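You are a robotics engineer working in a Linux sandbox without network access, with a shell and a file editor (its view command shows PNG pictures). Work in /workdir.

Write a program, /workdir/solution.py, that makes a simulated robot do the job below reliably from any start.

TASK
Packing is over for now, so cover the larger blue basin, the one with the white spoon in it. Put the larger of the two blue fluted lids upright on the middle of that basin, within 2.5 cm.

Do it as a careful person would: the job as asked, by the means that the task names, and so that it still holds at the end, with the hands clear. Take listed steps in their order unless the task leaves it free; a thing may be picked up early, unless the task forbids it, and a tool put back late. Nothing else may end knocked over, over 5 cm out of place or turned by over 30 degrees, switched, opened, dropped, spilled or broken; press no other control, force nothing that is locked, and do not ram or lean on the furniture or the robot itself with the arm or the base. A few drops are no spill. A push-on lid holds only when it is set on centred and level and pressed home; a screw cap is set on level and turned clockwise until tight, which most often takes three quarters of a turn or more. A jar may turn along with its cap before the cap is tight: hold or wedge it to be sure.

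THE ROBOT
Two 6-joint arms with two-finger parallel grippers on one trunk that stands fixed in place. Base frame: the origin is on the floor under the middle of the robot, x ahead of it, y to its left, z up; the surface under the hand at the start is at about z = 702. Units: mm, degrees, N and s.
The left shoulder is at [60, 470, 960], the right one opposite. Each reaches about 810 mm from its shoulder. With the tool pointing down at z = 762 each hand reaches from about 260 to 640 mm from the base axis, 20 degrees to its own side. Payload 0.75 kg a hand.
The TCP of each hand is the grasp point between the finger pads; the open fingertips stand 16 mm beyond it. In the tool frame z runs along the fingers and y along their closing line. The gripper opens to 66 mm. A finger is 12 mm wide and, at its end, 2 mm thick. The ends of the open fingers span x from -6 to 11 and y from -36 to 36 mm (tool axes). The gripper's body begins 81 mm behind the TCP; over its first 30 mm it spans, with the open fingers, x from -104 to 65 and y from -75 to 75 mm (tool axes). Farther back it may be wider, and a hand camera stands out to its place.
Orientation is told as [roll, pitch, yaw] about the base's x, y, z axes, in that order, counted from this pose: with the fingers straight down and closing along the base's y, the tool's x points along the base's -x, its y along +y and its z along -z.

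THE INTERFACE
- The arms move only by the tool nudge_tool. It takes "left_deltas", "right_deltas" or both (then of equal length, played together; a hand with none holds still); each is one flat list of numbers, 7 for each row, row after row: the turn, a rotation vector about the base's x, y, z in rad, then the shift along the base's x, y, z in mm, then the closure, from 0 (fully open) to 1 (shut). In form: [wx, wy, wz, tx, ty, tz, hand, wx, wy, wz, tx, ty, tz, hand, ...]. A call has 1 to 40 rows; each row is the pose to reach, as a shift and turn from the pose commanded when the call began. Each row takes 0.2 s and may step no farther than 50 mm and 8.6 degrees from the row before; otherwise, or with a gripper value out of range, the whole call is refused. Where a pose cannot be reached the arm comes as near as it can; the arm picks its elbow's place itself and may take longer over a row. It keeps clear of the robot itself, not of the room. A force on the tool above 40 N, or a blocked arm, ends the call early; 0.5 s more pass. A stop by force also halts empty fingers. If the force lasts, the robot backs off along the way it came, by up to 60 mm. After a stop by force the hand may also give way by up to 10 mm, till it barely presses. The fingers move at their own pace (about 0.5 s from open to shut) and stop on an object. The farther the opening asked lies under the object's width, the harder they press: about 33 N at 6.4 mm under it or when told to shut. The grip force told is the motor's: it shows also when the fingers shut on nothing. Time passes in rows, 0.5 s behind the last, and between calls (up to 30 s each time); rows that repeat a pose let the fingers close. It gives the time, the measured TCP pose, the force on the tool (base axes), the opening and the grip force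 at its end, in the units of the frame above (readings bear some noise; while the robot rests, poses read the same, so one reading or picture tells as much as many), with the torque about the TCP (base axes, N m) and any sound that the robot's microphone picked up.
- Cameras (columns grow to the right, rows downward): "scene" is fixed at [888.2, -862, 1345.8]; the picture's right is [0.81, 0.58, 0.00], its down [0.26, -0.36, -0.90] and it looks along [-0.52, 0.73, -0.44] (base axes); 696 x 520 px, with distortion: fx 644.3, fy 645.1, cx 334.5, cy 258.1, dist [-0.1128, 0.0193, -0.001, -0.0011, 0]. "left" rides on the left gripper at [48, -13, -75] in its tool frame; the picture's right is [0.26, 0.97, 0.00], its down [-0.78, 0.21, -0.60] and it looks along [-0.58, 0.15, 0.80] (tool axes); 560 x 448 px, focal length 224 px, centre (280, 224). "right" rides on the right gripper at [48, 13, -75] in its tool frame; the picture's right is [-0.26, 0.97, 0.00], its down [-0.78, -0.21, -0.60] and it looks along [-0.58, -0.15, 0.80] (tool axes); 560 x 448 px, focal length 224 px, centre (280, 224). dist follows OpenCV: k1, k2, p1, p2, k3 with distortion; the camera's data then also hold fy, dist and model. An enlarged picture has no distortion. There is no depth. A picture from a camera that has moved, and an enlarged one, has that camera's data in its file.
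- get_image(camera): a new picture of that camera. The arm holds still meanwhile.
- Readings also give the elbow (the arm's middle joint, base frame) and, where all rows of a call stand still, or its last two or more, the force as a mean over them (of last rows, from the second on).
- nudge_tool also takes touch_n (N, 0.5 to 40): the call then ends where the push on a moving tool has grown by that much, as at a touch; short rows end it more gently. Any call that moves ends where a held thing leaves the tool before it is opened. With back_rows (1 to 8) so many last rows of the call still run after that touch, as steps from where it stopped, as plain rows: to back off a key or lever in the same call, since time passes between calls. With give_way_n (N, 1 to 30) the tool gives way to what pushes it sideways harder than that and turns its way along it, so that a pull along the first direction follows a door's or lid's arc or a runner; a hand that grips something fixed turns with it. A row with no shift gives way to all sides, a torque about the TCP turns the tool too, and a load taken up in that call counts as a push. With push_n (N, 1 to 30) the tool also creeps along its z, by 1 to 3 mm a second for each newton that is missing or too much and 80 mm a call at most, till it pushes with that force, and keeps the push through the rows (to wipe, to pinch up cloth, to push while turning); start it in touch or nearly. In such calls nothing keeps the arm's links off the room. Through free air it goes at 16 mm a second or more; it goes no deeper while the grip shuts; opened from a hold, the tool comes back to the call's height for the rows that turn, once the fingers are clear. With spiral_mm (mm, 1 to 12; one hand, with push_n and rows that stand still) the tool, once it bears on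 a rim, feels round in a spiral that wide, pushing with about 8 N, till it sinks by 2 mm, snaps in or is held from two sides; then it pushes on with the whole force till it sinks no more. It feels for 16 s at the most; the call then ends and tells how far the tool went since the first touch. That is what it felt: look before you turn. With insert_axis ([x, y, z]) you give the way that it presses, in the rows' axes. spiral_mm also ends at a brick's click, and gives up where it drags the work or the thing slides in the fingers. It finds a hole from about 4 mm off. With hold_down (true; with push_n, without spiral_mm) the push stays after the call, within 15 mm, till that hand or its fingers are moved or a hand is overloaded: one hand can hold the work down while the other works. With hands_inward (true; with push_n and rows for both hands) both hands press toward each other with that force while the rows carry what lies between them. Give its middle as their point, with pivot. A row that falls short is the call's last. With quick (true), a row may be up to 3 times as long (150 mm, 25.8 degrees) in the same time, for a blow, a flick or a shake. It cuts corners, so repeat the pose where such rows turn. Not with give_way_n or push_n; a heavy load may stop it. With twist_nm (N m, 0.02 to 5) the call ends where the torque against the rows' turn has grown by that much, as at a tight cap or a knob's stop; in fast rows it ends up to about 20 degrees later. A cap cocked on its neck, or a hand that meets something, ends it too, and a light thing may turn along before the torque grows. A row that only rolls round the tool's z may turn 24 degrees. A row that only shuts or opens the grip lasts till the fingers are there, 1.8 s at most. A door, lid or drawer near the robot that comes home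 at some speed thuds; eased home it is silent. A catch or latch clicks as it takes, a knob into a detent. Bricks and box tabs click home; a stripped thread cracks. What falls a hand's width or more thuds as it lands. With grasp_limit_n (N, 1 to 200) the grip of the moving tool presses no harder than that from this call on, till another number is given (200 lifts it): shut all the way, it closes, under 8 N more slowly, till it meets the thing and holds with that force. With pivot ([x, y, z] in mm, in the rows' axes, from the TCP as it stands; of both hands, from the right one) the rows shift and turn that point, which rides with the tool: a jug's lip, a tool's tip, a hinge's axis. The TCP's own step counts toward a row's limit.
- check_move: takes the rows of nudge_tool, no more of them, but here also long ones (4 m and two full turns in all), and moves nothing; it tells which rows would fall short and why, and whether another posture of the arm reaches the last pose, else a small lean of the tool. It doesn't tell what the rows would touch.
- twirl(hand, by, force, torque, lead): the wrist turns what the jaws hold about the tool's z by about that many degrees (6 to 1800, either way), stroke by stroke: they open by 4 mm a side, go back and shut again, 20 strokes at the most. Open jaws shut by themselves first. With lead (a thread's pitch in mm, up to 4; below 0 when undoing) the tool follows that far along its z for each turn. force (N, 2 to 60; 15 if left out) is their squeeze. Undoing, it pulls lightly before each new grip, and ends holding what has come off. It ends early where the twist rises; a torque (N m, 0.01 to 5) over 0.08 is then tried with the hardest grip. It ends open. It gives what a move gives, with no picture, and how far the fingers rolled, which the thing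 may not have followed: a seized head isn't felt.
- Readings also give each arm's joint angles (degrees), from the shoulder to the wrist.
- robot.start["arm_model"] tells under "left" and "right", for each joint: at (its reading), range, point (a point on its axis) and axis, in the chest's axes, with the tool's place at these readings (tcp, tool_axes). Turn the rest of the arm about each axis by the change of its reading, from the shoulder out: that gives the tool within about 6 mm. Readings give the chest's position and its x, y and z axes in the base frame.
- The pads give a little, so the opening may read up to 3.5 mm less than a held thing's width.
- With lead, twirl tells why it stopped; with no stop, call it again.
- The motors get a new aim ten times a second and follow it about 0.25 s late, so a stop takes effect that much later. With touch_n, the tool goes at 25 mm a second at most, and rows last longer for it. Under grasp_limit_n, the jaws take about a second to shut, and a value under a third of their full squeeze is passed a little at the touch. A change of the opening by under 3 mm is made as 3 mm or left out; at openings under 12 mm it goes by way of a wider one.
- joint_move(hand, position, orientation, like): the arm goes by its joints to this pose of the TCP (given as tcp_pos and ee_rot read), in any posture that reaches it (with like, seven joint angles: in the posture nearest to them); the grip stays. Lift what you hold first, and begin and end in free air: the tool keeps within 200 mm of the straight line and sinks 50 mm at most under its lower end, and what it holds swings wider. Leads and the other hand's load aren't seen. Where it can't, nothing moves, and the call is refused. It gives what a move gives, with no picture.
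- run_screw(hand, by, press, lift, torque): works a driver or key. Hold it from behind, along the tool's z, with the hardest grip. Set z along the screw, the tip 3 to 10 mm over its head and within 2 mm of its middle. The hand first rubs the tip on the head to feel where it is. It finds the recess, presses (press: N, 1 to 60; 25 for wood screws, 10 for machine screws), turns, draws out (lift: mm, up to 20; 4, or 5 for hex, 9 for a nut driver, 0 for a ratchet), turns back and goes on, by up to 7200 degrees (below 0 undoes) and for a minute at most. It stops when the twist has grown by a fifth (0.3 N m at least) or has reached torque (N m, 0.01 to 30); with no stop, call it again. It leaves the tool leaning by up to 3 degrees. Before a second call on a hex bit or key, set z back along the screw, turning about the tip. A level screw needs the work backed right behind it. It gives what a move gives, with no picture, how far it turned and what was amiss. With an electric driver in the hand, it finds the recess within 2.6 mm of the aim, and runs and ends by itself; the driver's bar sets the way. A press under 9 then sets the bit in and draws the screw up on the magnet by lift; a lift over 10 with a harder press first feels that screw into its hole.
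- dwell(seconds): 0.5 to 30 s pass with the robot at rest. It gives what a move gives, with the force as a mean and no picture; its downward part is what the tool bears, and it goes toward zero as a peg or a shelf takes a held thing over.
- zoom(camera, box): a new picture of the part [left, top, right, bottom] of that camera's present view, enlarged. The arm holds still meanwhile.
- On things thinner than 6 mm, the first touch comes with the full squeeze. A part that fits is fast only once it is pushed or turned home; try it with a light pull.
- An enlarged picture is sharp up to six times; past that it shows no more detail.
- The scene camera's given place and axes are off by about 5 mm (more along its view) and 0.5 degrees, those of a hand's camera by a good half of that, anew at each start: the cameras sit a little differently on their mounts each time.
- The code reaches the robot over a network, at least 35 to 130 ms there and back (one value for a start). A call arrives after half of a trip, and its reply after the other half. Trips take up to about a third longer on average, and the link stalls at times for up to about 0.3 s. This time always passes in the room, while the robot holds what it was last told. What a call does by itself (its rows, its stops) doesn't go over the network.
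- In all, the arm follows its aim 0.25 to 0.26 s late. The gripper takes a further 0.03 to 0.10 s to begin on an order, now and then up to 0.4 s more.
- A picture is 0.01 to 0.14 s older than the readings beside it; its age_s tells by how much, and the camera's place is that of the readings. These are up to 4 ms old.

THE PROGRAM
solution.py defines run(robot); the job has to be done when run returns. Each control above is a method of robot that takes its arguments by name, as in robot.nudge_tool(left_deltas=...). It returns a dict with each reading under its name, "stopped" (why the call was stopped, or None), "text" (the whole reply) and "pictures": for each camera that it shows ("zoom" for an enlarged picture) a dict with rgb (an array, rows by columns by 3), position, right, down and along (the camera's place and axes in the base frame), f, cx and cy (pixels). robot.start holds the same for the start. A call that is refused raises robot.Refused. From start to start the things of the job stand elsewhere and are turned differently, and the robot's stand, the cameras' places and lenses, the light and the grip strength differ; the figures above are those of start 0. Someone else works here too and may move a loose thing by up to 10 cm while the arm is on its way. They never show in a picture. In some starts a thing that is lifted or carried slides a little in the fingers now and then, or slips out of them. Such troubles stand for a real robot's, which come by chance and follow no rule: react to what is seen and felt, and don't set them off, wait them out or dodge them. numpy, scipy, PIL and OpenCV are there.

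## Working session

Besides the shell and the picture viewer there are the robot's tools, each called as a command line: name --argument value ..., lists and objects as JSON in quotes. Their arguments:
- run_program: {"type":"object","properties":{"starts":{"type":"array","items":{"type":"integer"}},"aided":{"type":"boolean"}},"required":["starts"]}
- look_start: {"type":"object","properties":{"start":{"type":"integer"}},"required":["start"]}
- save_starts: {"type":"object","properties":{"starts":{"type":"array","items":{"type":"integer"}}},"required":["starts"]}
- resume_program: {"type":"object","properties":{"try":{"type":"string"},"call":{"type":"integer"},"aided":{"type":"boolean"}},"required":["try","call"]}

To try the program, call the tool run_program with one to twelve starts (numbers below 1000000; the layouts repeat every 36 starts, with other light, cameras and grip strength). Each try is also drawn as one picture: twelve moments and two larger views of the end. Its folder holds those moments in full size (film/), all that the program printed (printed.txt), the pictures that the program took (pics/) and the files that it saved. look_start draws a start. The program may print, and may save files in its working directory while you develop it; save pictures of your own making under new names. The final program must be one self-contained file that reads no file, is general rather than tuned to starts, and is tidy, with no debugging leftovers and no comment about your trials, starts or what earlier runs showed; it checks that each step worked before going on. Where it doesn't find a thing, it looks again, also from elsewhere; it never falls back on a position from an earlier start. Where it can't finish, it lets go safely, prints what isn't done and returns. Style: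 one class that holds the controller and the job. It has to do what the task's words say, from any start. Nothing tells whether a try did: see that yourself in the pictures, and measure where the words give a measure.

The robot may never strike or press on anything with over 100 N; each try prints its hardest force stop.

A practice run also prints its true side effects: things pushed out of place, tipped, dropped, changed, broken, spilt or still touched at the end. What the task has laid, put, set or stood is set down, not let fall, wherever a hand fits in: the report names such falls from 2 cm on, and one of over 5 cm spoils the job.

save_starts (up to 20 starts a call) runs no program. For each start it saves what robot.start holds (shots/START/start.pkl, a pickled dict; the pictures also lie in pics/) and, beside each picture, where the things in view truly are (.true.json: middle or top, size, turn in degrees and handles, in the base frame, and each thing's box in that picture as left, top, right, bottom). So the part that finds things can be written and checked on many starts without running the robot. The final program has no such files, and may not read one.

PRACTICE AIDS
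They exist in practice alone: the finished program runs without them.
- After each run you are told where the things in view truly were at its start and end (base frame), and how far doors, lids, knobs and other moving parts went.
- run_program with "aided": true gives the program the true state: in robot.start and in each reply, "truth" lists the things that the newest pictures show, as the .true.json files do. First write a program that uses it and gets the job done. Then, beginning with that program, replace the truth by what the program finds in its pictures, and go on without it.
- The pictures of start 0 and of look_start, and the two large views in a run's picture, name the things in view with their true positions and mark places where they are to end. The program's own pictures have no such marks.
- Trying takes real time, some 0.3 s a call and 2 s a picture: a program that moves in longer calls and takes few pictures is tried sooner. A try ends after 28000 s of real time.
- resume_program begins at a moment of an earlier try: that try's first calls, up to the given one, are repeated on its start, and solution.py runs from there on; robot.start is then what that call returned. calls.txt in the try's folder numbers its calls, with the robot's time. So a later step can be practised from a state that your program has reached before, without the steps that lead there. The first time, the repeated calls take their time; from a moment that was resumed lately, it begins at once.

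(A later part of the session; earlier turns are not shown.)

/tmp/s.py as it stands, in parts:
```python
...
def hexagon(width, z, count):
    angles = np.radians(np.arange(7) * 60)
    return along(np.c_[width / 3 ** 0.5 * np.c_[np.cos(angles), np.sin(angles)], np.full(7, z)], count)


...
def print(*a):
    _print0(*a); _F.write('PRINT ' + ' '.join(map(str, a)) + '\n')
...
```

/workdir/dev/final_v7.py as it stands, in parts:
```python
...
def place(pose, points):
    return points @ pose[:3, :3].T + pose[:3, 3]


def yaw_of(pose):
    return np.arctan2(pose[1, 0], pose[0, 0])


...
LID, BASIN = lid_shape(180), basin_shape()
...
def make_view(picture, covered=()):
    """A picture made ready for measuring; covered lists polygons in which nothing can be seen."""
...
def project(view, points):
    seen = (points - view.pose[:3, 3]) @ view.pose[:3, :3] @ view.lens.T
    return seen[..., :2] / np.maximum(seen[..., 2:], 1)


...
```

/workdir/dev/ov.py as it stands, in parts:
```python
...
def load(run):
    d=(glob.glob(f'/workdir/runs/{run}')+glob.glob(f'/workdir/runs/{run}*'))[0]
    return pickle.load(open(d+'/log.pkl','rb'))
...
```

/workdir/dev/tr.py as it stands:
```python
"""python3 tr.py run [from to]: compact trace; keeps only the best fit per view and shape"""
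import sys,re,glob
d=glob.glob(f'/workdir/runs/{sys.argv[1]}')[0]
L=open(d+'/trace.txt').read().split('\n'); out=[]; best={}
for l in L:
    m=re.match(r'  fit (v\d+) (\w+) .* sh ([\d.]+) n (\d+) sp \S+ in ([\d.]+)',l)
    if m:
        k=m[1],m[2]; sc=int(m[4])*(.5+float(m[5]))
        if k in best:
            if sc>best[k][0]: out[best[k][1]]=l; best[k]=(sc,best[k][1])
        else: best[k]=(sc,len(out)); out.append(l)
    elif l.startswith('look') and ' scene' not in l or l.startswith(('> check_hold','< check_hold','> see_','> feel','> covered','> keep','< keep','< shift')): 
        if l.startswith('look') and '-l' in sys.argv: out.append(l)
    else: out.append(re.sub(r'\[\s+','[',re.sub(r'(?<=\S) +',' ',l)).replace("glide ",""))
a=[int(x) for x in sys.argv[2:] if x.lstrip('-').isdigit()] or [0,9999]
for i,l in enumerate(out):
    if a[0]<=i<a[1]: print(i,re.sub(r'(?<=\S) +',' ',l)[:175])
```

```bash
cd /workdir && cp dev/final_v7.py solution.py && python3 dev/tr.py '033*' | tail -75
```

```text
3     left to [340. 440. 1030.] way [49.7 442.7 -13.7] err [1.9 -1.9 3.9] [1.4 -0.9 -0. ] F [5.8, -1.4, 0.7] op 66.0 J [4.7, -14.1, 0.0, 111.7, 1.4, 83.2, -24.1] 
4     right to [441. -262. 1012.] way [0. 98.7 74.7] err [-0.8 -0.1 3.5] [-0.2 -1.2 0.1] F [-15.3, -9.2, -5.7] op 66.0 J [28.2, 15.8, 0.0, 78.8, 0.8, 86.3, -32.8] 
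5   fit v3 basin [ 423. -274.3 698.9] yaw 2.5 tilt [-1.7 3. ] d 22.0 sh 0.99 n 144 sp 0.6 in 1.00 ls 0.83
6 < see_basin [438.9 -265.1 698.1] yaw 2.5 tilt [-0. 0.] op 66.0 66.0
7 < find [438.9 -265.1 698.1] yaw 2.5 tilt [-0. 0.] op 66.0 66.0
8 > find ['lid', '', '']
9 look v4 scene t 13.0
10     right to [338.9 -93.1 1007.3] way [-102.9 168.8 -1.2] err [-0.4 1.3 0.6] [0.8 0.1 0. ] F [-10.2, -14.3, -4.5] op 66.0 J [52.4, 17.6, 0.0, 76.8, 2.2, 79.5, -8.7] 
11   fit v7 lid [372.6 -52.2 696.2] yaw 2.6 tilt [-2.1 -0.9] d 11.4 sh 0.99 n 161 sp 0.6 in 0.80 ls 0.66
12 < see_lid [367.8 -41.1 697.4] yaw 2.6 tilt [-0. -0.] op 66.0 66.0
13 < find [367.8 -41.1 697.4] yaw 2.6 tilt [-0. -0.] op 66.0 66.0
14 < covered op 66.0 66.0
15 > shift_lid []
16 PLAN ('right', 60, 7) end [438.9 -265.1 781.1] yaw 2.5 tilt [-0. 0.]
17     left to [350. 238.9 1070. ] way [12.1 -203.4 43.4] err [-2.2 0.4 1.4] [-0. -0.8 -0.1] F [-9.3, 2.8, -3.3] op 66.0 J [14.5, -13.9, 0.0, 120.5, 59.9, 61.1, -90.3] 
18     right to [426.5 -289.1 1061.7] way [86.5 -195.8 54.3] err [-0.1 -2. -2.2] [-0.9 -0. 0.2] F [-1.7, 0.5, -8.6] op 66.0 J [25.3, 8.1, 0.0, 79.1, 2.5, 90.4, -37.0] 
19   fit v8 basin [ 432.1 -250.2 699.1] yaw 2.7 tilt [2.2 0.8] d 16.4 sh 0.99 n 155 sp 0.7 in 1.00 ls 0.84
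20 < see_basin [437.5 -264.2 698.1] yaw 2.7 tilt [0. 0.] op 66.0 66.0
21 > close_in ['right', 'basin', '', '', '']
22     right to [432.3 -274.1 932.6] way [5.7 13. -131.3] err [1.4 2.1 1.7] [0.2 -0.2 -0.2] F [3.9, 0.4, 6.9] op 66.0 J [25.7, 14.1, 0.0, 96.7, 4.2, 67.3, -38.7] 
23   fit v9 basin [ 438.1 -264.1 697. ] yaw 2.6 tilt [-0.2 -0.4] d 1.3 sh 0.96 n 114 sp 0.4 in 0.74 ls 0.80
24 < close_in [436.6 -263.3 697. ] yaw 2.6 tilt [-0. -0.] op 66.0 66.0
25 > sight_basin ['left']
26   fit v10 basin [ 481.3 -257.2 717.5] yaw 2.3 tilt [-0.7 -2.8] d 15.9 sh 1.00 n 200 sp 1.9 in 0.92 ls 0.75
27 < sight_basin [481.3 -257.2 717.5] yaw 2.3 tilt [-0.7 -2.8] op 66.0 66.0
28     right to [355.4 -65.1 977.9] way [-75.5 211.1 47. ] err [-0.2 0.9 -0.1] [0.7 0. -0.2] F [-13.1, -18.4, -5.9] op 66.0 J [53.1, 27.0, 0.0, 67.4, 1.8, 82.2, -9.8] 
29   fit v11 lid [371. -51.8 696.7] yaw 2.6 tilt [-1.7 -0.5] d 11.2 sh 0.99 n 149 sp 0.5 in 0.81 ls 0.66
30 < see_lid [368.8 -43.6 697.1] yaw 2.6 tilt [-0. -0.] op 66.0 66.0
31 EASED 7 -> 7 ok True
32 > pick ['right', '']
33 > close_in ['right', 'lid', '', '', '']
34     right to [363.1 -54.6 858.5] way [7.5 11.4 -119.5] err [1.6 1.4 -1.4] [-0.3 0. -0.1] F [3.3, 4.4, 5.6] op 66.0 J [53.6, 35.4, 0.0, 76.3, 0.9, 65.2, -9.5] 
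35   fit v12 lid [369.6 -45.6 696.1] yaw 2.5 tilt [0.3 0.2] d 2.4 sh 0.98 n 128 sp 0.3 in 0.72 ls 0.68
36     right to [368. -50.4 793. ] way [6.5 5.6 -66.9] err [2.7 2.8 0.9] [0.6 -0.1 0. ] F [-10.7, -13.7, 3.7] op 66.0 J [53.5, 42.8, 0.0, 76.9, 0.8, 57.9, -9.4] 
37   fit v13 lid [369.5 -46.4 696.2] yaw 2.4 tilt [-0.2 0. ] d 0.7 sh 0.91 n 51 sp 0.3 in 0.77 ls 0.62
38     right to [369.3 -46.4 760.4] way [4. 6.8 -31.7] err [-0.1 1.5 -0.6] [0.1 -0. 0. ] F [-11.6, -14.1, 4.7] op 66.0 J [53.4, 47.0, 0.0, 75.3, 1.0, 54.9, -9.6] 
39   fit v14 lid [369.5 -46.4 696.1] yaw 2.3 tilt [ 0.5 -0.5] d 8.7 sh 0.89 n 42 sp 0.2 in 0.64 ls 0.51
40 < close_in [369. -47. 696.1] yaw 2.3 tilt [0. -0.] op 66.0 66.0
41     right to [369.4 -46.1 751.4] way [0. 1.8 -9.6] err [-1.6 -1.8 -1.4] [-0.5 0.3 0.2] F [5.4, 5.8, 8.4] op 65.9 J [53.5, 47.8, 0.0, 75.6, 1.1, 52.5, -9.3] 
42       creep [371. -44.2 752.8] F [2.7, 2.0, 11.5]
43     right to [371. -44.2 754.3] way [0. 0. 1.5] err [0.5 -0.2 1.4] [-0.2 -0.1 0.1] F [11.7, 17.3, -7.2] op 66.0 J [53.5, 47.8, 0.0, 75.7, 1.3, 52.3, -9.3] 
44 < feel_down True op 66.0 66.0
45 SLID v15 [-0.7 2.9 -1.7] 0
46 < pick None op 66.0 25.0
47     right to [371.2 -46.9 769.6] way [1.1 -1.9 16.2] err [0.6 -1.4 4.7] [0.3 -0.2 0.2] F [6.2, 9.0, -8.9] op 25.0 J [53.5, 46.4, 0.0, 75.8, 1.2, 53.9, -9.2] 
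48     right to [371.2 -46.9 870.5] way [0.6 -1.4 105.6] err [-2. -1.7 -2.1] [-0.2 0. -0.5] F [0.0, 1.1, -8.9] op 25.0 J [53.1, 36.8, 0.0, 71.3, 1.3, 67.5, -10.0] 
49 SLID v17 [-2.1 0.4 -10.2] 0
50     right to [373.3 -47.3 880.7] way [0.1 -2.1 8.1] err [-1.5 -0.7 0.1] [-0.3 0.5 0.2] F [2.3, 3.5, -8.4] op 25.0 J [53.1, 35.9, 0.0, 71.3, 0.9, 68.0, -9.2] 
51     right to [440.9 -263.6 880.7] way [66.1 -217. 0.1] err [0.8 -1.6 -0.2] [-0.5 -0.3 -0.2] F [14.7, 7.9, -4.0] op 25.0 J [26.5, 20.0, 0.0, 98.3, 5.6, 58.8, -38.8] 
52   fit v20 basin [ 481.5 -257.5 717.5] yaw 3.0 tilt [-0.5 -2.8] d 0.3 sh 0.99 n 119 sp 1.5 in 0.96 ls 0.75
53     right to [440.9 -263.6 862.7] way [0.8 -1.6 -18.2] err [0.8 1. 1.8] [0.1 -0.3 0.2] F [0.3, 0.5, 4.4] op 25.0 J [26.4, 21.7, 0.0, 99.8, 5.1, 55.8, -38.5] 
54   fit v22 basin [ 481.3 -257.1 717.5] yaw 2.8 tilt [-0.4 -2.8] d 0.1 sh 0.99 n 138 sp 1.3 in 0.97 ls 0.74
55 > set_down ['right', '']
56     right to [440.9 -263.6 849.7] way [0.8 1. -11.2] err [0.7 -0.4 -1.2] [-0. -0.1 -0.2] F [1.8, -0.5, 5.7] op 25.0 J [26.6, 22.7, 0.0, 100.4, 5.2, 54.0, -38.9] 
57       creep [440.5 -263. 848.7] F [3.3, 1.7, 5.7]
58     right to [440.5 -263. 850.2] way [0. 0. 1.5] err [-0.2 -0.6 -2.2] [-0.2 0.4 -0.4] F [8.2, 5.1, -5.5] op 25.0 J [26.6, 22.5, 0.0, 100.5, 5.4, 53.8, -39.3] 
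59 < feel_down op 66.0 25.0
60     right to [438.6 -266. 882.7] way [-1.9 -3.8 29.7] err [-0.4 0.4 2.1] [-0. -0.2 0.3] F [-2.1, 1.2, -8.5] op 37.9 J [26.2, 19.3, 0.0, 99.4, 5.3, 58.2, -39.1] 
61     right to [435.1 -275.8 950. ] way [-4.4 -8.6 69.3] err [-0.5 -0.6 -0.3] [-0. -0.2 0.2] F [-1.9, 0.6, -8.9] op 65.9 J [25.3, 13.1, 0.0, 94.3, 4.7, 69.7, -38.7] 
62 < set_down None op 66.0 65.9
63 > find ['basin', '', '']
64     left to [340. 440. 1030.] way [-13.3 203.1 -38.9] err [2.7 -0.2 0.4] [-0.3 0.1 1. ] F [-10.8, -0.1, -6.2] op 66.0 J [6.4, -14.8, 0.0, 111.7, -0.3, 83.1, -23.2] 
65     right to [436.6 -263.3 1012. ] way [-0.1 11.9 59.6] err [-0.9 -1.3 4.5] [-0. -0.4 -0.1] F [-16.3, -9.7, -7.0] op 65.9 J [28.9, 16.8, 0.0, 77.6, -0.1, 89.0, -43.9] 
66 TRUE f:[438.0, -263.0, 807.0] y-90.0 t2 s:[440.0, -265.0, 743.0] y-90.0 t0
67   fit v23 basin [ 435.5 -264.8 698.4] yaw 2.5 tilt [0.2 0.6] d 2.3 sh 0.99 n 143 sp 0.6 in 0.81 ls 0.79
68 < see_basin [438.8 -265.9 698.4] yaw 2.5 tilt [0. 0.] op 66.0 65.9
69 < find [438.8 -265.9 698.4] yaw 2.5 tilt [0. 0.] op 66.0 65.9
70 > find ['lid', '', '']
71   fit v24 lid [ 440.7 -268. 776.4] yaw 2.7 tilt [-0.8 -0.2] d 13.8 sh 0.88 n 134 sp 0.9 in 0.44 ls 0.64
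72   fit v24 basin [ 438.7 -265.9 698.3] yaw 2.5 tilt [ 0. -0.1] d 0.1 sh 0.99 n 143 sp 0.6 in 0.82 ls 0.80
73 < see_lid [437.6 -263.8 778.3] yaw 2.3 tilt [0. 0.] op 66.0 65.9
74 < find [437.6 -263.8 778.3] yaw 2.3 tilt [0. 0.] op 66.0 65.9
75 < covered op 66.0 65.9
76 PRINT Done: the large lid lies on the middle of the large basin.
77 
```

```bash
cd /workdir && cat dev/debug.py; ls dev | tr '\n' ' '; grep -l after_sliding dev/*.py; ls runs | cut -c1-3 | uniq -c | tr '\n' ' '; ls runs/033*; ls runs/033*/pics | head -8
```

```text
# ==== debug wrapper (dev builds only)
import pickle as _pk, traceback as _tb
np.set_printoptions(precision=1, suppress=True, linewidth=200)
_LOG = []
def _show(p):
    return f'{p[:3,3]} yaw {np.degrees(yaw_of(p)):.1f} tilt {np.degrees(turn_between(level_pose(0,0,0,yaw_of(p)),p))[:2]}'
_fit0 = fit_edges
def fit_edges(view, shape, guess, *a, **kw):
    kw = dict(zip(('reach', 'doubt', 'lid'), a), **kw)
    r = _fit0(view, shape, guess, **kw)
    k = getattr(view, 'index', -1)
    _LOG.append(('fit', k, shape.name, guess, dict(kw, flutes=shape is FLUTES), vars(r)))
    if r.share > 0.5 or shape is FLUTES and r.inner > .3: _F.write(f'  fit v{k} {shape.name} {_show(r.pose)} d {np.linalg.norm(r.pose[:3,3]-guess[:3,3]):.1f} sh {r.share:.2f} n {r.count} sp {r.spread:.1f} in {r.inner:.2f} ls {r.lines:.2f}\n')
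    return r
_mv0 = make_view
def make_view(picture, covered=()):
    v = _mv0(picture, covered); v.picture = picture; v.covered = covered
    return v
_look0 = CoverJob.look
def _look(self, camera, *a, **k):
    g0 = self.robot.get_image; got = []
    class R:
        def get_image(_, **kw): got.append(g0(**kw)); return got[0]
    r0 = self.robot; self.robot = R()
    try: v = _look0(self, camera, *a, **k)
    finally: self.robot = r0
    tr = got[0].get('truth') or []
    if isinstance(tr, dict): tr = tr.get('things', [])
    tr = {t['name']: t for t in tr if t['name'].startswith('large')}
    now = ' '.join(f"{n[6]}:{t['centre']} y{t['yaw']} t{t['tilt']}" for n, t in sorted(tr.items()))
    if len(tr) == 2 and now != getattr(self, '_now', None) and not any(self.closure.values()): _F.write('TRUE ' + now + '\n'); self._now = now
    v.index = sum(e[0] == 'view' for e in _LOG)
    ok, png = cv2.imencode('.png', np.asarray(v.picture['rgb']))
    _LOG.append(('view', v.index, camera, dict(v.picture, rgb=png), v.covered, v.pose.copy(), self.tool(camera) if camera in HANDS else None, tr))
    _F.write(f'look v{v.index} {camera} t {self.reading["clock"]}\n')
    return v
CoverJob.look = _look
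_glide0 = CoverJob.glide
def _glide(self, hand, goal, *a, **k):
    e0 = difference(self.tool(hand), goal); t0 = self.read_tool(hand); tr0 = self.trail[hand].copy()
    try:
        return _glide0(self, hand, goal, *a, **k)
    finally:
        e = difference(self.tool(hand), goal)
        _LOG.append(('glide', hand, t0, tr0, self.as_read(hand, goal), self.read_tool(hand), self.closure[hand]))
        _F.write(f'    glide {hand} to {goal[:3,3]} way {e0[:3]} err {e[:3]} {np.degrees(e[3:])} F {self.reading[hand+"_wrist_force"]} op {self.opening(hand)} J {self.reading[hand+"_joint angles"]} {self.reading["stopped"] or ""}\n')
CoverJob.glide = _glide
_send0 = CoverJob.send
def _send(self, hand, steps):
    _send0(self, hand, steps)
    if len(steps) == 3 and steps[2][2] == -2: _F.write(f'      creep {self.tool(hand)[:3,3]} F {self.reading[hand+"_wrist_force"]}\n')
CoverJob.send = _send
def _trace(name):
    f0 = getattr(CoverJob, name, None)
    if f0 is None: return
    def f(self, *a, **k):
        _F.write(f'> {name} {[x if isinstance(x,(str,float,int)) else getattr(x,"name","") for x in a]}\n')
        r = f0(self, *a, **k)
        _F.write(f'< {name} {_show(r) if isinstance(r,np.ndarray) and r.shape==(4,4) else r if isinstance(r,(bool,str,type(None))) else ""} op {self.opening("left")} {self.opening("right")}\n')
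        return r
    setattr(CoverJob, name, f)
for _n in 'find see_lid see_basin pick shift_lid close_in sight_basin check_hold keep_watch feel_down set_down covered'.split(): _trace(_n)
_print0 = print
def print(*a):
    _print0(*a); _F.write('PRINT ' + ' '.join(map(str, a)) + '\n')
_run0 = run
def run(robot):
    global _F
    _F = open('trace.txt', 'w'); del _LOG[:]
    try:
        _run0(robot)
    except Exception:
        print(_tb.format_exc()[-700:])
    finally:
        _F.close(); _pk.dump(_LOG, open('log.pkl', 'wb'))

_plan0 = CoverJob.plan
def _plan(self):
    c, e = _plan0(self)
    _F.write(f'PLAN {c} end {_show(e)}\n')
    return c, e
CoverJob.plan = _plan
_eased0 = CoverJob.eased_grip
def _eased(self, hand, yaw, lean, end):
    g = _eased0(self, hand, yaw, lean, end)
    _F.write(f'EASED {lean} -> {np.degrees(np.arccos(-g[2,2])):.0f} ok {self.suits(hand, g, self.lid, self.route(self.lid, end), end, FAIR_BEND)}\n')
    return g
CoverJob.eased_grip = _eased

_slid0 = after_sliding
def after_sliding(view, tool, lid):
    p = _slid0(view, tool, lid); _LOG.append(('held', view.index, lid, p))
    if p is not lid: _F.write(f'SLID v{view.index} {difference(lid,p)[:3]} {np.degrees(difference(lid,p)[5]):.0f}\n')
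    return p
b1.py b10.py b2.py b3.py b4.py b5.py b6.py b6_0.pkl b6_1.pkl b6_2.pkl b6_3.pkl b7.py b7_0.pkl b7_1.pkl b8.py b9.py base.py bc.npy bench.pkl bench.py bx.npy cand_a.py corpus.pkl crop.py debug.py drops.py e1.py e2.py e3.py final_v2.py final_v3.py final_v4.py final_v5.py final_v6.py final_v7.py geo.py geo2.py geo3.py kin.py lift_off.py lowbasin.py m0.png m1.png m2.png mont.py moved.py ov.py ov2.py pic.py reach.py res_final_v4,cand_a.pkl sheet.py src_v2 src_v3 src_v4 src_v5 src_v6 src_v7 stats.py steep.py stops648.png summ.py t1.py t10.py t11.py t12.py t13.py t14.py t15.py t16.py t17.py t18.py t19.py t2.py t20.py t3.py t30.py t31.py t32.py t33.py t34.py t35.py t4.py t5.py t6.py t7.py t8.py t9.py tr.py vis.py dev/cand_a.py
dev/debug.py
dev/final_v2.py
dev/final_v3.py
dev/final_v4.py
dev/final_v5.py
dev/final_v6.py
dev/final_v7.py
      1 003       1 004       3 005       1 006       8 007       6 008       6 009       6 010       6 011      12 012       5 013       1 014      12 015      12 016      12 017       1 018      12 019       1 020       4 021      12 022       2 023      12 024       1 025       5 026      12 027      12 028       3 029      12 030      12 031      12 032       1 033 calls.txt
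film
film.png
log.pkl
pics
printed.txt
solution.py
trace.txt
000_left.json
000_left.png
000_right.json
000_right.png
000_scene.json
000_scene.png
001_scene.json
001_scene.png
```

```bash
cd /workdir && grep -H SLID runs/0[23]*/trace.txt | awk -F'[/:]' '{print $2, $4}' | tail -70; nproc
```

```text
021_start144010 SLID v12 [-0.8 -2.7 -2. ] 0
021_start144010 SLID v23 [-1.7 -1.  -2. ] 0
021_start144010 SLID v34 [ 2.1  3.9 -0.9] 0
021_start144010 SLID v35 [-0.6  3.1 -9.7] -4
021_start648013 SLID v18 [-0.6 -2.8  0. ] 0
021_start648013 SLID v31 [ 4.2  2.5 -0.1] 0
021_start900013 SLID v19 [ 1.1 -1.6  0. ] 0
021_start936010 SLID v12 [-0.8 -2.7 -2. ] 0
021_start936010 SLID v26 [ 2.4  4.3 -2.8] 0
023_start972001 SLID v17 [ 3.5  2.  -5.3] -2
023_start972001 SLID v19 [ 2.  -0.5 -2. ] -4
023_start972001 SLID v23 [-0.8 -1.8 -0.5] 0
023_start972001 SLID v24 [-1.8  0.8 -0. ] -2
023_start972001 SLID v35 [ 0.5  0.9 -3.9] 0
023_start972001 SLID v38 [-0.3 -0.4 -6.3] -6
023_start972013 SLID v12 [-1.7 -1.1 -2. ] 0
026_start900013 SLID v12 [-0.6 -2.8 -4. ] 0
026_start900013 SLID v26 [ 1.6  2.2 -0.9] 0
026_start900013 SLID v37 [ 3.2  0.9 -0.9] 0
026_start972019 SLID v26 [ 0.1  3.2 -1.4] 0
026_start981007 SLID v23 [ 4.  -2.8 -0.3] 0
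026_start981025 SLID v16 [ 4.  -2.8 -3.5] -2
026_start981034 SLID v15 [ 4.5  3.3 -2.2] -2
029_start990013 SLID v12 [ 0.5 -4.5 -2. ] 0
029_start990016 SLID v15 [ 0.8 -1.7  0.7] 0
029_start990029 SLID v17 [ 5.7 -5.1 -7.8] -2
033_start995072 SLID v15 [-0.7  2.9 -1.7] 0
033_start995072 SLID v17 [ -2.1   0.4 -10.2] 0
2
```

```bash
cd /workdir && cat > dev/s1.py <<'P'
import glob,pickle,sys,numpy as np,cv2
sys.path.insert(0,'/workdir/dev')
import final_v7 as S
np.set_printoptions(precision=1,suppress=True,linewidth=200)
eps=[]
for f in sorted(glob.glob('/workdir/runs/*/log.pkl')):
    run=f.split('/')[-2]
    try: L=pickle.load(open(f,'rb'))
    except Exception as e: continue
    views={e[1]:e for e in L if e[0]=='view'}
    held={e[1]:e for e in L if e[0]=='held'}
    if not held: continue
    cur=None
    for e in L:
        if e[0]=='glide' and cur is not None and e[1]==cur['hand'] and e[6]<1: cur=None
        if e[0]=='view' and cur is not None and e[2]==cur['hand'] and e[1] not in held: cur=None
        if e[0]=='held':
            v=views[e[1]]
            if cur is None or cur['hand']!=v[2]: cur=dict(run=run,hand=v[2],items=[]); eps.append(cur)
            cur['items'].append(dict(index=e[1],picture=v[3],covered=v[4],pose=v[5],tool=v[6],truth=v[7].get('large fluted lid'),before=e[2],after=e[3]))
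pickle.dump(eps,open('/workdir/dev/holds.pkl','wb'))
print(len(eps),sum(len(e['items']) for e in eps))
print(eps[-1]['items'][0]['truth'])
for k,e in enumerate(eps):
    it=e['items']
    if it[0]['truth'] is None: print(k,e['run'],'no truth',len(it)); continue
    def tz(i): return i['truth']['centre'][2]-i['tool'][2,3] if i['truth'] else np.nan
    def ez(i,key): return i[key][2,3]-i['tool'][2,3]
    print(k,e['run'],e['hand'][0],'lean %.0f'%np.degrees(np.arccos(-it[0]['tool'][2,2])),'|',' '.join('%.0f/%.0f(t%s)'%(tz(i)-tz(it[0]),ez(i,'after')-ez(it[0],'before'),i['truth'] and int(i['truth']['tilt'])) for i in it))
P
python3 dev/s1.py
```

```text
57 290
{'name': 'large fluted lid', 'centre': [362.0, -42.0, 726.0], 'size': [156.0, 232.0, 48.0], 'yaw': -90.0, 'tilt': 0, 'foot_top_z': [702.0, 751.0], 'handles': [[362.0, -42.0, 743.0]]}
0 011_start1 r lean 7 | 0/0(t0) 0/0(t1) 2/0(t1) -3/-0(t1) -2/-0(t1)
1 011_start13 l lean 0 | 0/0(t0) -0/0(t0) -0/0(t0) 0/0(t1) 1/0(t0)
2 011_start13 r lean 15 | 0/0(t0) -0/0(t1) -1/-4(t0) -0/-4(t0) 1/-4(t1) 2/-4(t1)
3 011_start19 l lean 0 | 0/0(t0) 0/0(t1) 0/-0(t0) 0/0(t1) 1/0(t1)
4 011_start19 l lean 0 | 0/0(t0) 0/0(t0) 0/0(t0) 1/-0(t1) 0/-0(t1)
5 011_start19 r lean 8 | 0/-3(t0) 0/-3(t0) 0/-3(t1) 2/-3(t0) 2/-3(t0)
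6 011_start27 l lean 0 | 0/0(t0) 0/0(t0) 0/-4(t1) -0/2(t6) 0/2(t5) -1/2(t5) -1/2(t5)
7 011_start27 l lean 1 | 0/0(t0) 1/-4(t1) 0/-4(t0) 1/-4(t0) 0/-4(t1) 0/-4(t0)
8 011_start35 l lean 1 | 0/0(t0) 1/0(t0) 1/0(t0) 0/0(t0) 1/0(t0) 1/0(t0)
9 011_start35 r lean 8 | 0/-1(t0) 0/-1(t0) -0/-1(t1) -1/-1(t0) -0/-1(t1) 0/-1(t1)
10 011_start5 l lean 0 | 0/0(t0) 1/-0(t0) 1/0(t0) -0/-0(t0) 1/-0(t0)
11 011_start5 r lean 8 | 0/-8(t0) -0/-8(t0) -0/-8(t0) 1/-8(t0) -0/-8(t0) 1/-8(t1)
12 013_start0 r lean 35 | 0/0(t0) 1/-0(t0) 0/-0(t1) -1/-0(t2) -0/-0(t2)
13 013_start26 l lean 35 | 0/0(t0) 0/0(t0) 2/0(t1) -3/-5(t1) -4/-5(t1) -3/-5(t1)
14 013_start35 l lean 35 | 0/0(t0) -0/-0(t0) -0/-0(t1) -0/-0(t1) -1/0(t0)
15 013_start35 r lean 42 | 0/0(t0) 0/-3(t0) 1/-3(t1) -2/-3(t2) -2/-3(t2)
16 013_start388 l lean 35 | 0/1(t0) -0/1(t0) -2/1(t0) -3/-1(t0) -3/-1(t0)
17 013_start388 r lean 36 | 0/-8(t0) -1/-8(t1) -0/-8(t0) 0/-8(t1) 0/-8(t0)
18 013_start4 l lean 35 | 0/-1(t0) -0/-0(t0) -1/-0(t1) -11/1(t6) -11/-3(t1)
19 013_start4 l lean 42 | 0/0(t0) -2/-0(t1) -9/-12(t4) -8/-12(t3) -11/-12(t1) -11/-12(t1)
20 018_start144010 r lean 22 | 0/-2(t0) 0/-2(t0) 0/-2(t0)
21 018_start144010 r lean 22 | 0/1(t0) -0/1(t1) -0/1(t1) 0/1(t0) 1/1(t0)
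22 018_start144010 r lean 22 | 0/0(t0)
23 018_start144010 l lean 0 | 0/-0(t0) -0/-0(t0)
24 018_start144010 l lean 0 | 0/0(t0) 0/0(t0) 0/0(t0) -0/0(t0) -0/0(t0)
25 018_start144010 r lean 7 | 0/0(t0) 1/0(t1) 0/-0(t0) 0/-0(t0) 0/0(t0)
26 020_start648013 l lean 0 | 0/0(t0) -0/0(t0) 0/0(t0) 1/-0(t0) 1/0(t1)
27 020_start648013 r lean 23 | 0/0(t0) 0/0(t1) 0/0(t1) 2/0(t2) 2/0(t2)
28 021_start144010 l lean 1 | 0/-2(t0) 0/-2(t1)
29 021_start144010 l lean 0 | 0/0(t0) 1/0(t1) 1/-0(t1) 0/-2(t0) 0/-2(t0)
30 021_start144010 r lean 15 | 0/-1(t0) -4/-11(t1) -5/-11(t0) -5/-11(t1) -5/-11(t0)
31 021_start648013 l lean 1 | 0/0(t0) 0/0(t0) -0/0(t1) -1/0(t0) -0/0(t0)
32 021_start648013 r lean 26 | 0/-0(t0) -0/-0(t1) -0/-0(t0) 2/-0(t1) 2/-0(t1)
33 021_start900013 l lean 1 | 0/0(t0) -1/0(t0) -0/0(t0) -1/0(t0) -1/0(t0)
34 021_start900013 r lean 22 | 0/0(t0) 0/0(t0)
35 021_start900013 r lean 26 | 0/0(t0) 0/-0(t0) 0/-0(t0) 2/0(t0) 2/-0(t1)
36 021_start936010 l lean 0 | 0/-2(t0) 1/-2(t1) 0/-2(t0) -0/-2(t1) 0/-2(t0)
37 021_start936010 r lean 15 | 0/-3(t0) 0/-3(t1) -1/-3(t0) -1/-3(t1) -1/-3(t0)
38 023_start972001 r lean 15 | 0/0(t0) -1/0(t1) -4/-5(t1) -4/-5(t0) -8/-7(t0) -8/-7(t1) -8/-7(t1) -8/-8(t1) -6/-8(t2) -6/-8(t1)
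39 023_start972001 r lean 14 | 0/-4(t0) 0/-4(t1) 1/-4(t0) -8/-10(t0) -8/-10(t0) -8/-10(t1)
40 023_start972013 l lean 1 | 0/-2(t0) 0/-2(t0) 0/-2(t0) 1/-2(t1) 0/-2(t0)
41 023_start972013 r lean 26 | 0/0(t0) 1/-0(t1) -0/-0(t0) 2/-0(t1) 2/-0(t2) 2/-0(t2) -0/-0(t3) -0/0(t3)
42 023_start972013 r lean 29 | 0/0(t0) 0/-0(t1) -1/0(t0) 2/-0(t1) 2/-0(t1)
43 025_start981007 l lean 21 | 0/0(t0) 0/0(t0) -0/0(t0) -0/-0(t1) 0/-0(t1)
44 026_start900013 l lean 0 | 0/-4(t0) 0/-4(t0) 0/-4(t0) 1/-4(t1) 1/-4(t0)
45 026_start900013 r lean 26 | 0/-1(t0) 0/-1(t0)
46 026_start900013 r lean 26 | 0/-1(t0) 1/-1(t1) 0/-1(t1) 3/-1(t0) 2/-1(t1)
47 026_start972019 l lean 0 | 0/0(t0) 1/0(t0) 0/0(t0) 0/0(t1) 0/0(t1)
48 026_start972019 r lean 15 | 0/-1(t0) 0/-1(t1) -0/-1(t0) 1/-1(t1) 1/-1(t1)
49 026_start981007 l lean 22 | 0/-0(t0) -1/-0(t0) -2/-0(t0) -2/-0(t0) -1/-0(t1) -2/-0(t0)
50 026_start981025 l lean 8 | 0/0(t0) 1/-3(t1) 0/-3(t0) 1/-3(t1) 2/-3(t1)
51 026_start981034 r lean 22 | 0/-2(t0) -0/-2(t0) -0/-2(t0) -0/-2(t0) -1/-2(t1)
52 029_start990013 l lean 1 | 0/-2(t0) -1/-2(t0) -0/-2(t0) 0/-2(t1) 1/-2(t0)
53 029_start990013 r lean 22 | 0/0(t0) 0/0(t1) 0/0(t0) 2/0(t1) 2/0(t1) 3/0(t1)
54 029_start990016 l lean 21 | 0/1(t0) 1/1(t0) 2/1(t2) 1/1(t1) 1/1(t0) 2/1(t1)
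55 029_start990029 l lean 21 | 0/0(t0) -0/0(t1) -4/-8(t1) -4/-8(t0) -3/-8(t1) -3/-8(t0)
56 033_start995072 r lean 7 | 0/-2(t0) 0/-2(t0) -9/-12(t2) -9/-12(t2) -10/-12(t1) -10/-12(t1)
```

```bash
cd /workdir && cat > dev/s2.py <<'P'
import pickle,sys,numpy as np,cv2
sys.path.insert(0,'/workdir/dev')
import final_v7 as S
eps=pickle.load(open('/workdir/dev/holds.pkl','rb'))
def view_of(i,cov=None):
    p=dict(i['picture'],rgb=cv2.imdecode(i['picture']['rgb'],1))
    v=S.make_view(p,i['covered'] if cov is None else cov); v.pose=i['pose']; v.raw=p['rgb']; return v
def draw(v,pose,cov=()):
    im=np.ascontiguousarray(v.raw[...,::-1]).copy()
    for q in S.project(v,S.place(pose,S.LID.points)): cv2.circle(im,(int(round(q[0])),int(round(q[1]))),1,(0,0,255),-1)
    for c in cov: cv2.polylines(im,[np.array(c,np.int32)],True,(0,255,255))
    return im[:290]
if __name__=='__main__':
    rows=[]
    for k,a,b,c in [(6,1,3,5),(18,2,3,4),(19,1,2,4),(30,0,1,3),(56,1,2,4)]:
        rows.append(np.hstack([draw(view_of(eps[k]['items'][j]),eps[k]['items'][j]['after'],eps[k]['items'][j]['covered']) for j in (a,b,c)]))
    cv2.imwrite('/tmp/s2.png',np.vstack(rows))
    np.set_printoptions(precision=1,suppress=True)
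    for k in (6,13,16,18,19,30,38,39,55,56):
        it=eps[k]['items']; out=[]
        for i in it:
            t=i['truth']; 
            out.append((np.linalg.inv(i['tool'])@np.r_[t['handles'][0],1])[:3].tolist()+[t['yaw']-np.degrees(S.yaw_of(i['tool'])),t['tilt']])
        out=np.array(out); out[:,:4]-=out[0,:4]; print(k,*out)
P
python3 dev/s2.py
```

```text
6 [0. 0. 0. 0. 0.] [-0.5  0.1  0.  -0.3  0. ] [-0.3  1.  -0.2  0.7  1. ] [-0.8 -1.   0.1 -6.1  6. ] [-0.2 -1.8 -0.1 -5.4  5. ] [ 1.9  0.6  0.7 -6.2  5. ] [ 1.  -0.1  0.9 -6.3  5. ]
13 [0. 0. 0. 0. 0.] [-0.1 -0.4 -0.1  0.1  0. ] [-1.3 -3.6 -0.  -1.1  1. ] [ 3.1 -4.8  2.5 -5.8  1. ] [ 2.3 -4.4  2.8 -5.5  1. ] [ 3.1 -4.3  2.8 -5.8  1. ]
16 [0. 0. 0. 0. 0.] [-0.2 -0.5 -0.5  0.9  0. ] [ 2.5 -0.6 -1.1  0.4  0. ] [3.5 1.9 0.9 1.5 0. ] [3.7 2.  0.  1.2 0. ]
18 [0. 0. 0. 0. 0.] [ 0.6 -1.6  0.1 -0.4  0. ] [ 3.9 -2.7  0.3 -0.7  1. ] [17.1 -0.3  3.1 -0.4  6. ] [15.3 -0.6  2.3 -0.3  1. ]
19 [0. 0. 0. 0. 0.] [ 2.  -0.7 -0.2 -0.8  1. ] [11.8  2.6  0.4  0.4  4. ] [12.2  2.5 -0.9  0.   3. ] [13.9  9.   1.2  2.1  1. ] [14.8  9.6  1.1  1.9  1. ]
30 [0. 0. 0. 0. 0.] [ 1.5 -0.2  3.6 -5.   1. ] [ 0.6 -1.1  4.2 -5.9  0. ] [ 2.   1.4  3.2 -4.7  1. ] [ 1.7  2.3  3.2 -4.5  0. ]
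38 [0. 0. 0. 0. 0.] [ 0.2  0.2 -0.3 -0.1  1. ] [ 2.4 -0.5  2.5 -1.   1. ] [ 2.  -0.6  2.6 -0.9  0. ] [ 2.2 -7.8  7.6 -5.   0. ] [ 2.5 -7.6  7.3 -6.1  1. ] [ 2.1 -7.3  6.2 -6.4  1. ] [ 2.3 -6.7  6.3 -6.4  1. ] [ 0.9 -0.9  4.4 -8.   2. ] [ 0.3 -0.6  4.9 -8.   1. ]
39 [0. 0. 0. 0. 0.] [ 0.1  0.5 -0.3  0.3  1. ] [ 1.1 -0.8 -0.9  0.9  0. ] [ 1.6 -6.1  6.5 -4.8  0. ] [ 1.3 -6.8  6.9 -5.   0. ] [ 0.8 -6.9  6.7 -5.   1. ]
55 [0. 0. 0. 0. 0.] [ 0.4  0.   0.2 -0.   1. ] [ 2.5  1.7  3.6 -0.6  1. ] [ 2.8  2.1  3.2 -0.4  0. ] [ 1.3  2.7  2.4 -0.2  1. ] [ 2.1  1.9  2.2 -0.5  0. ]
56 [0. 0. 0. 0. 0.] [-0.7 -0.2 -0.4  0.1  0. ] [-0.2 -0.3  9.3 -0.6  2. ] [-0.1  0.6  9.2  0.1  2. ] [ 3.  -5.6  9.2 -0.5  1. ] [ 3.2 -5.7  9.1 -0.2  1. ]
```

View /tmp/s2.png

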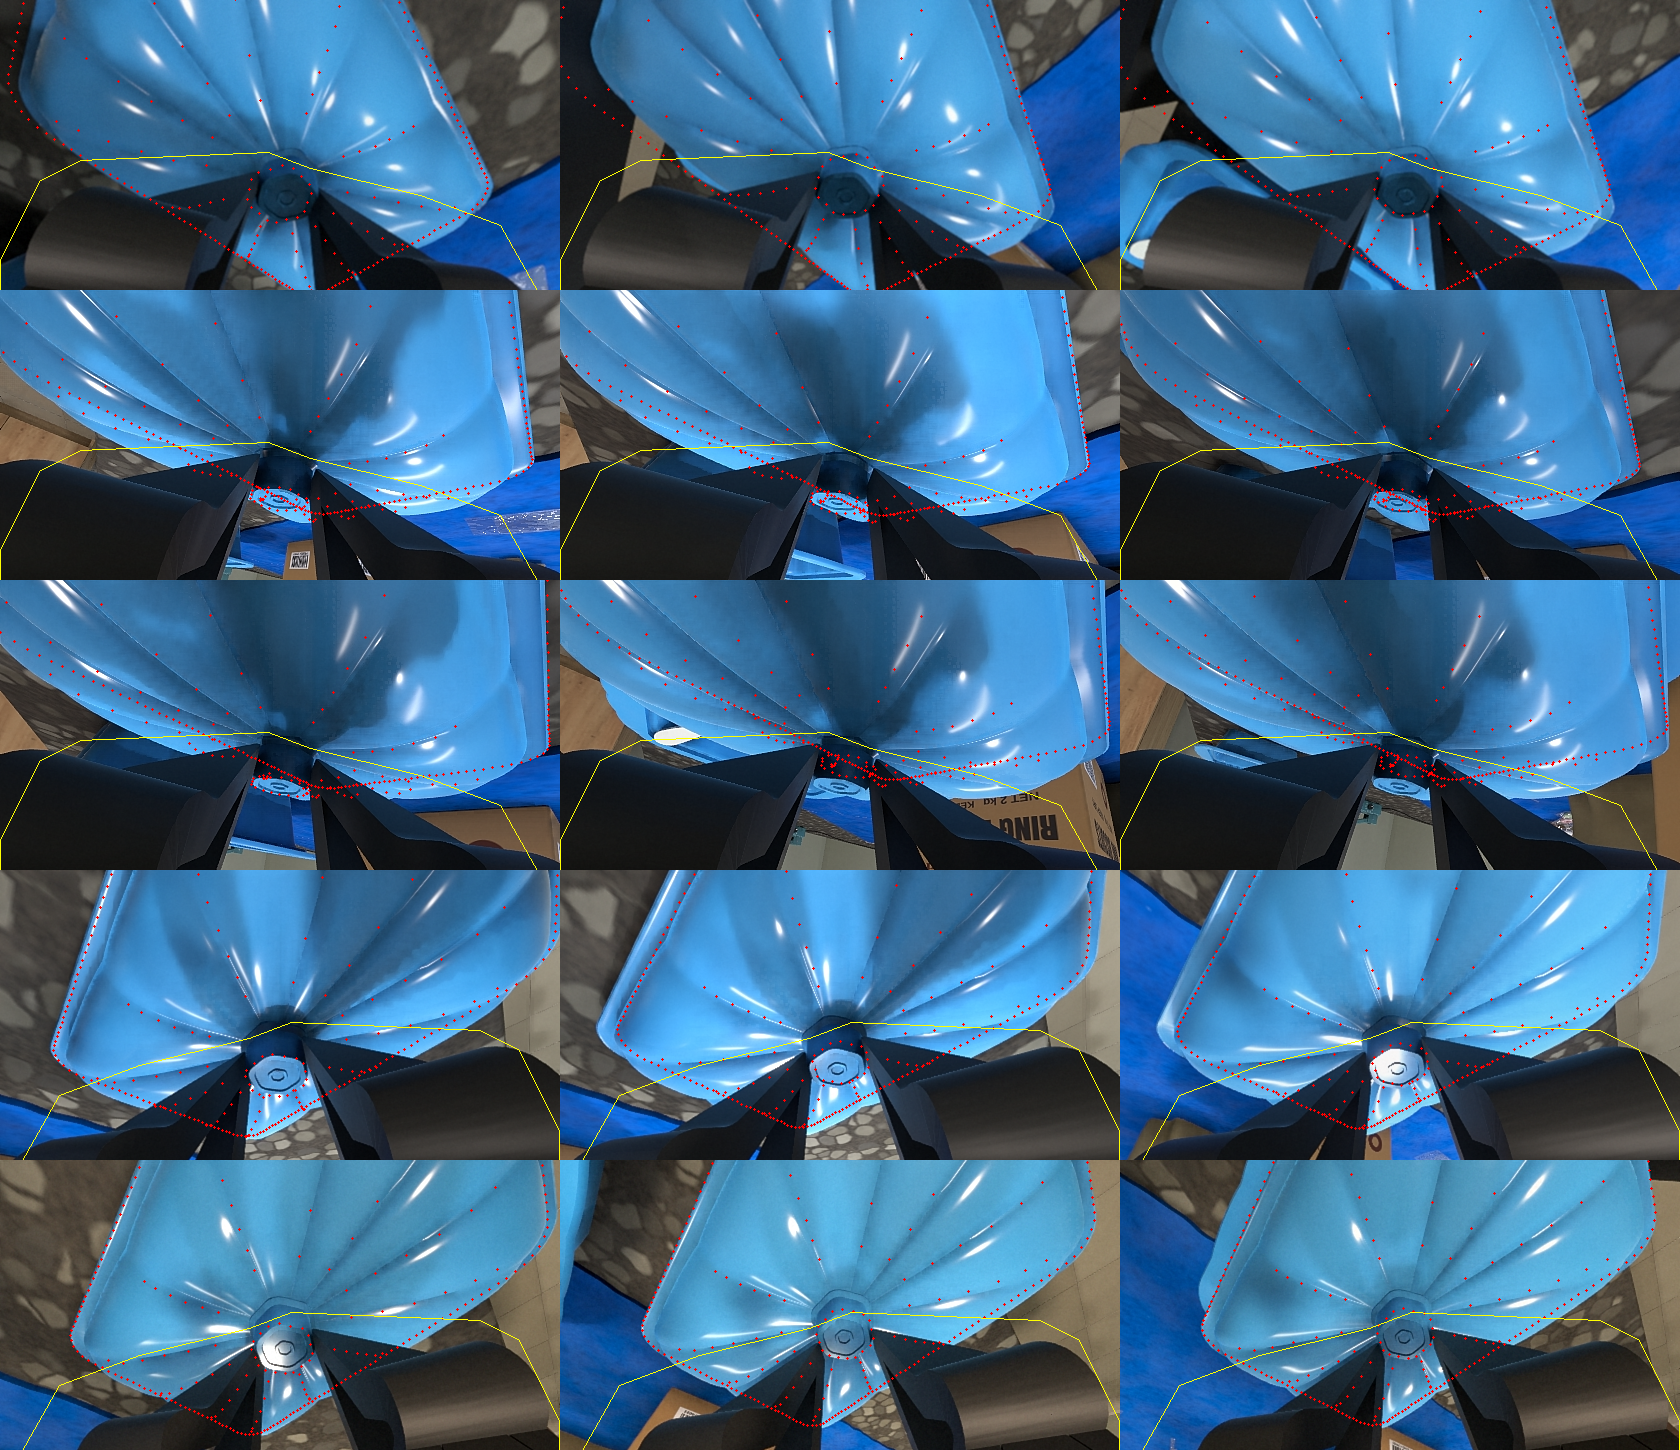

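```bash
cd /workdir && cat > dev/s3.py <<'P'
import pickle,sys,numpy as np,cv2
sys.path.insert(0,'/workdir/dev')
from s2 import *
# where do the shut fingers show? darkness statistics over all held views, right camera mirrored
acc=[]
for e in eps:
    i=e['items'][0]; im=cv2.imdecode(i['picture']['rgb'],1).astype(np.float32)
    if e['hand']=='right': im=im[:,::-1]
    r,g,b=im.transpose(2,0,1)
    acc.append((b-r<0.25*(b+10))&(b<110))
m=np.mean(acc,0)
im=cv2.cvtColor((255*(1-m)).astype(np.uint8),cv2.COLOR_GRAY2BGR)
for e in eps:
    i=e['items'][0]; v=view_of(i)
    q=S.project(v,S.place(i['before'],S.hexagon(24.5,47.5,18)[0]))
    if e['hand']=='right': q[:,0]=559-q[:,0]
    c=q.mean(0); cv2.circle(im,(int(c[0]),int(c[1])),1,(0,0,255),-1)
im=cv2.resize(im,None,fx=2.5,fy=2.5,interpolation=cv2.INTER_NEAREST)
for x in range(0,560,20): cv2.line(im,(int(x*2.5),0),(int(x*2.5),1200),(0,160,0) if x%100 else (255,0,0),1); 
for y in range(0,448,20): cv2.line(im,(0,int(y*2.5)),(1400,int(y*2.5)),(0,160,0) if y%100 else (255,0,0),1)
cv2.imwrite('/tmp/s3.png',im)
P
python3 dev/s3.py
```

```text
(no output)
```

View /tmp/s3.png

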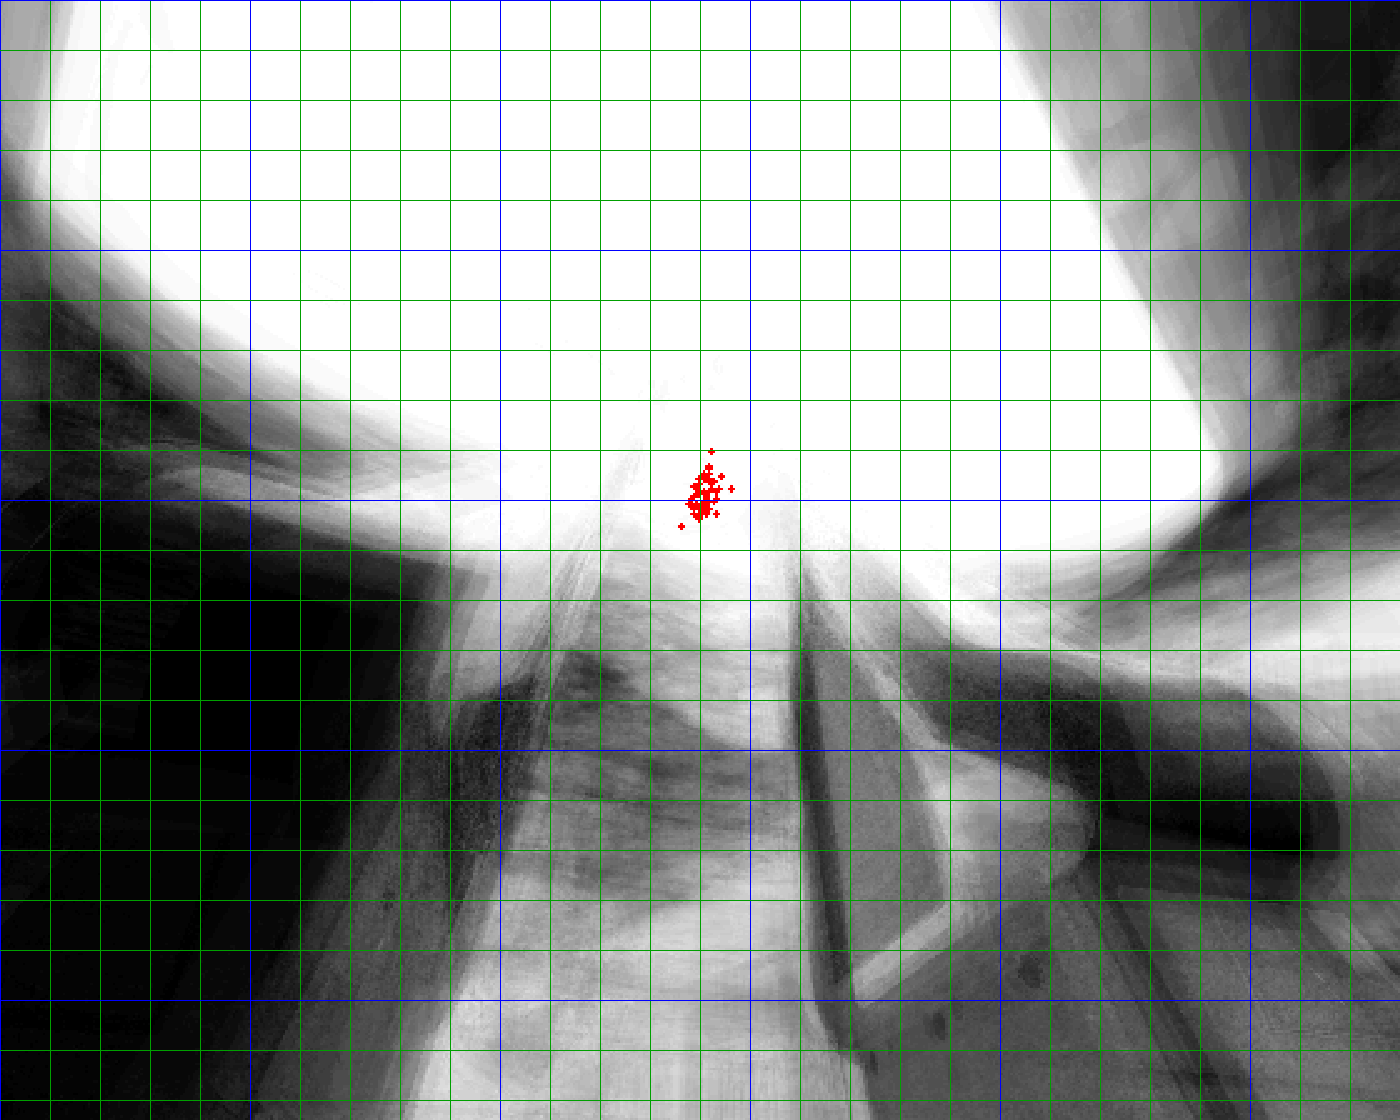

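```bash
cd /workdir && cat > dev/s4.py <<'P'
import pickle,sys,numpy as np,cv2
sys.path.insert(0,'/workdir/dev')
from s2 import *
tiles=[]
for e in eps[::1]:
    i=e['items'][-1]; v=view_of(i,())
    c=S.project(v,S.place(i['before'],np.array([0,0,48.])))
    x,y=int(c[0]),int(c[1])
    im=np.ascontiguousarray(v.raw[...,::-1])[y-45:y+45,x-45:x+45]
    tiles.append(cv2.resize(im,None,fx=2,fy=2,interpolation=cv2.INTER_CUBIC))
tiles=tiles[:56]
cv2.imwrite('/tmp/s4.png',np.vstack([np.hstack(tiles[r*8:r*8+8]) for r in range(7)]))
P
python3 dev/s4.py
```

```text
(no output)
```

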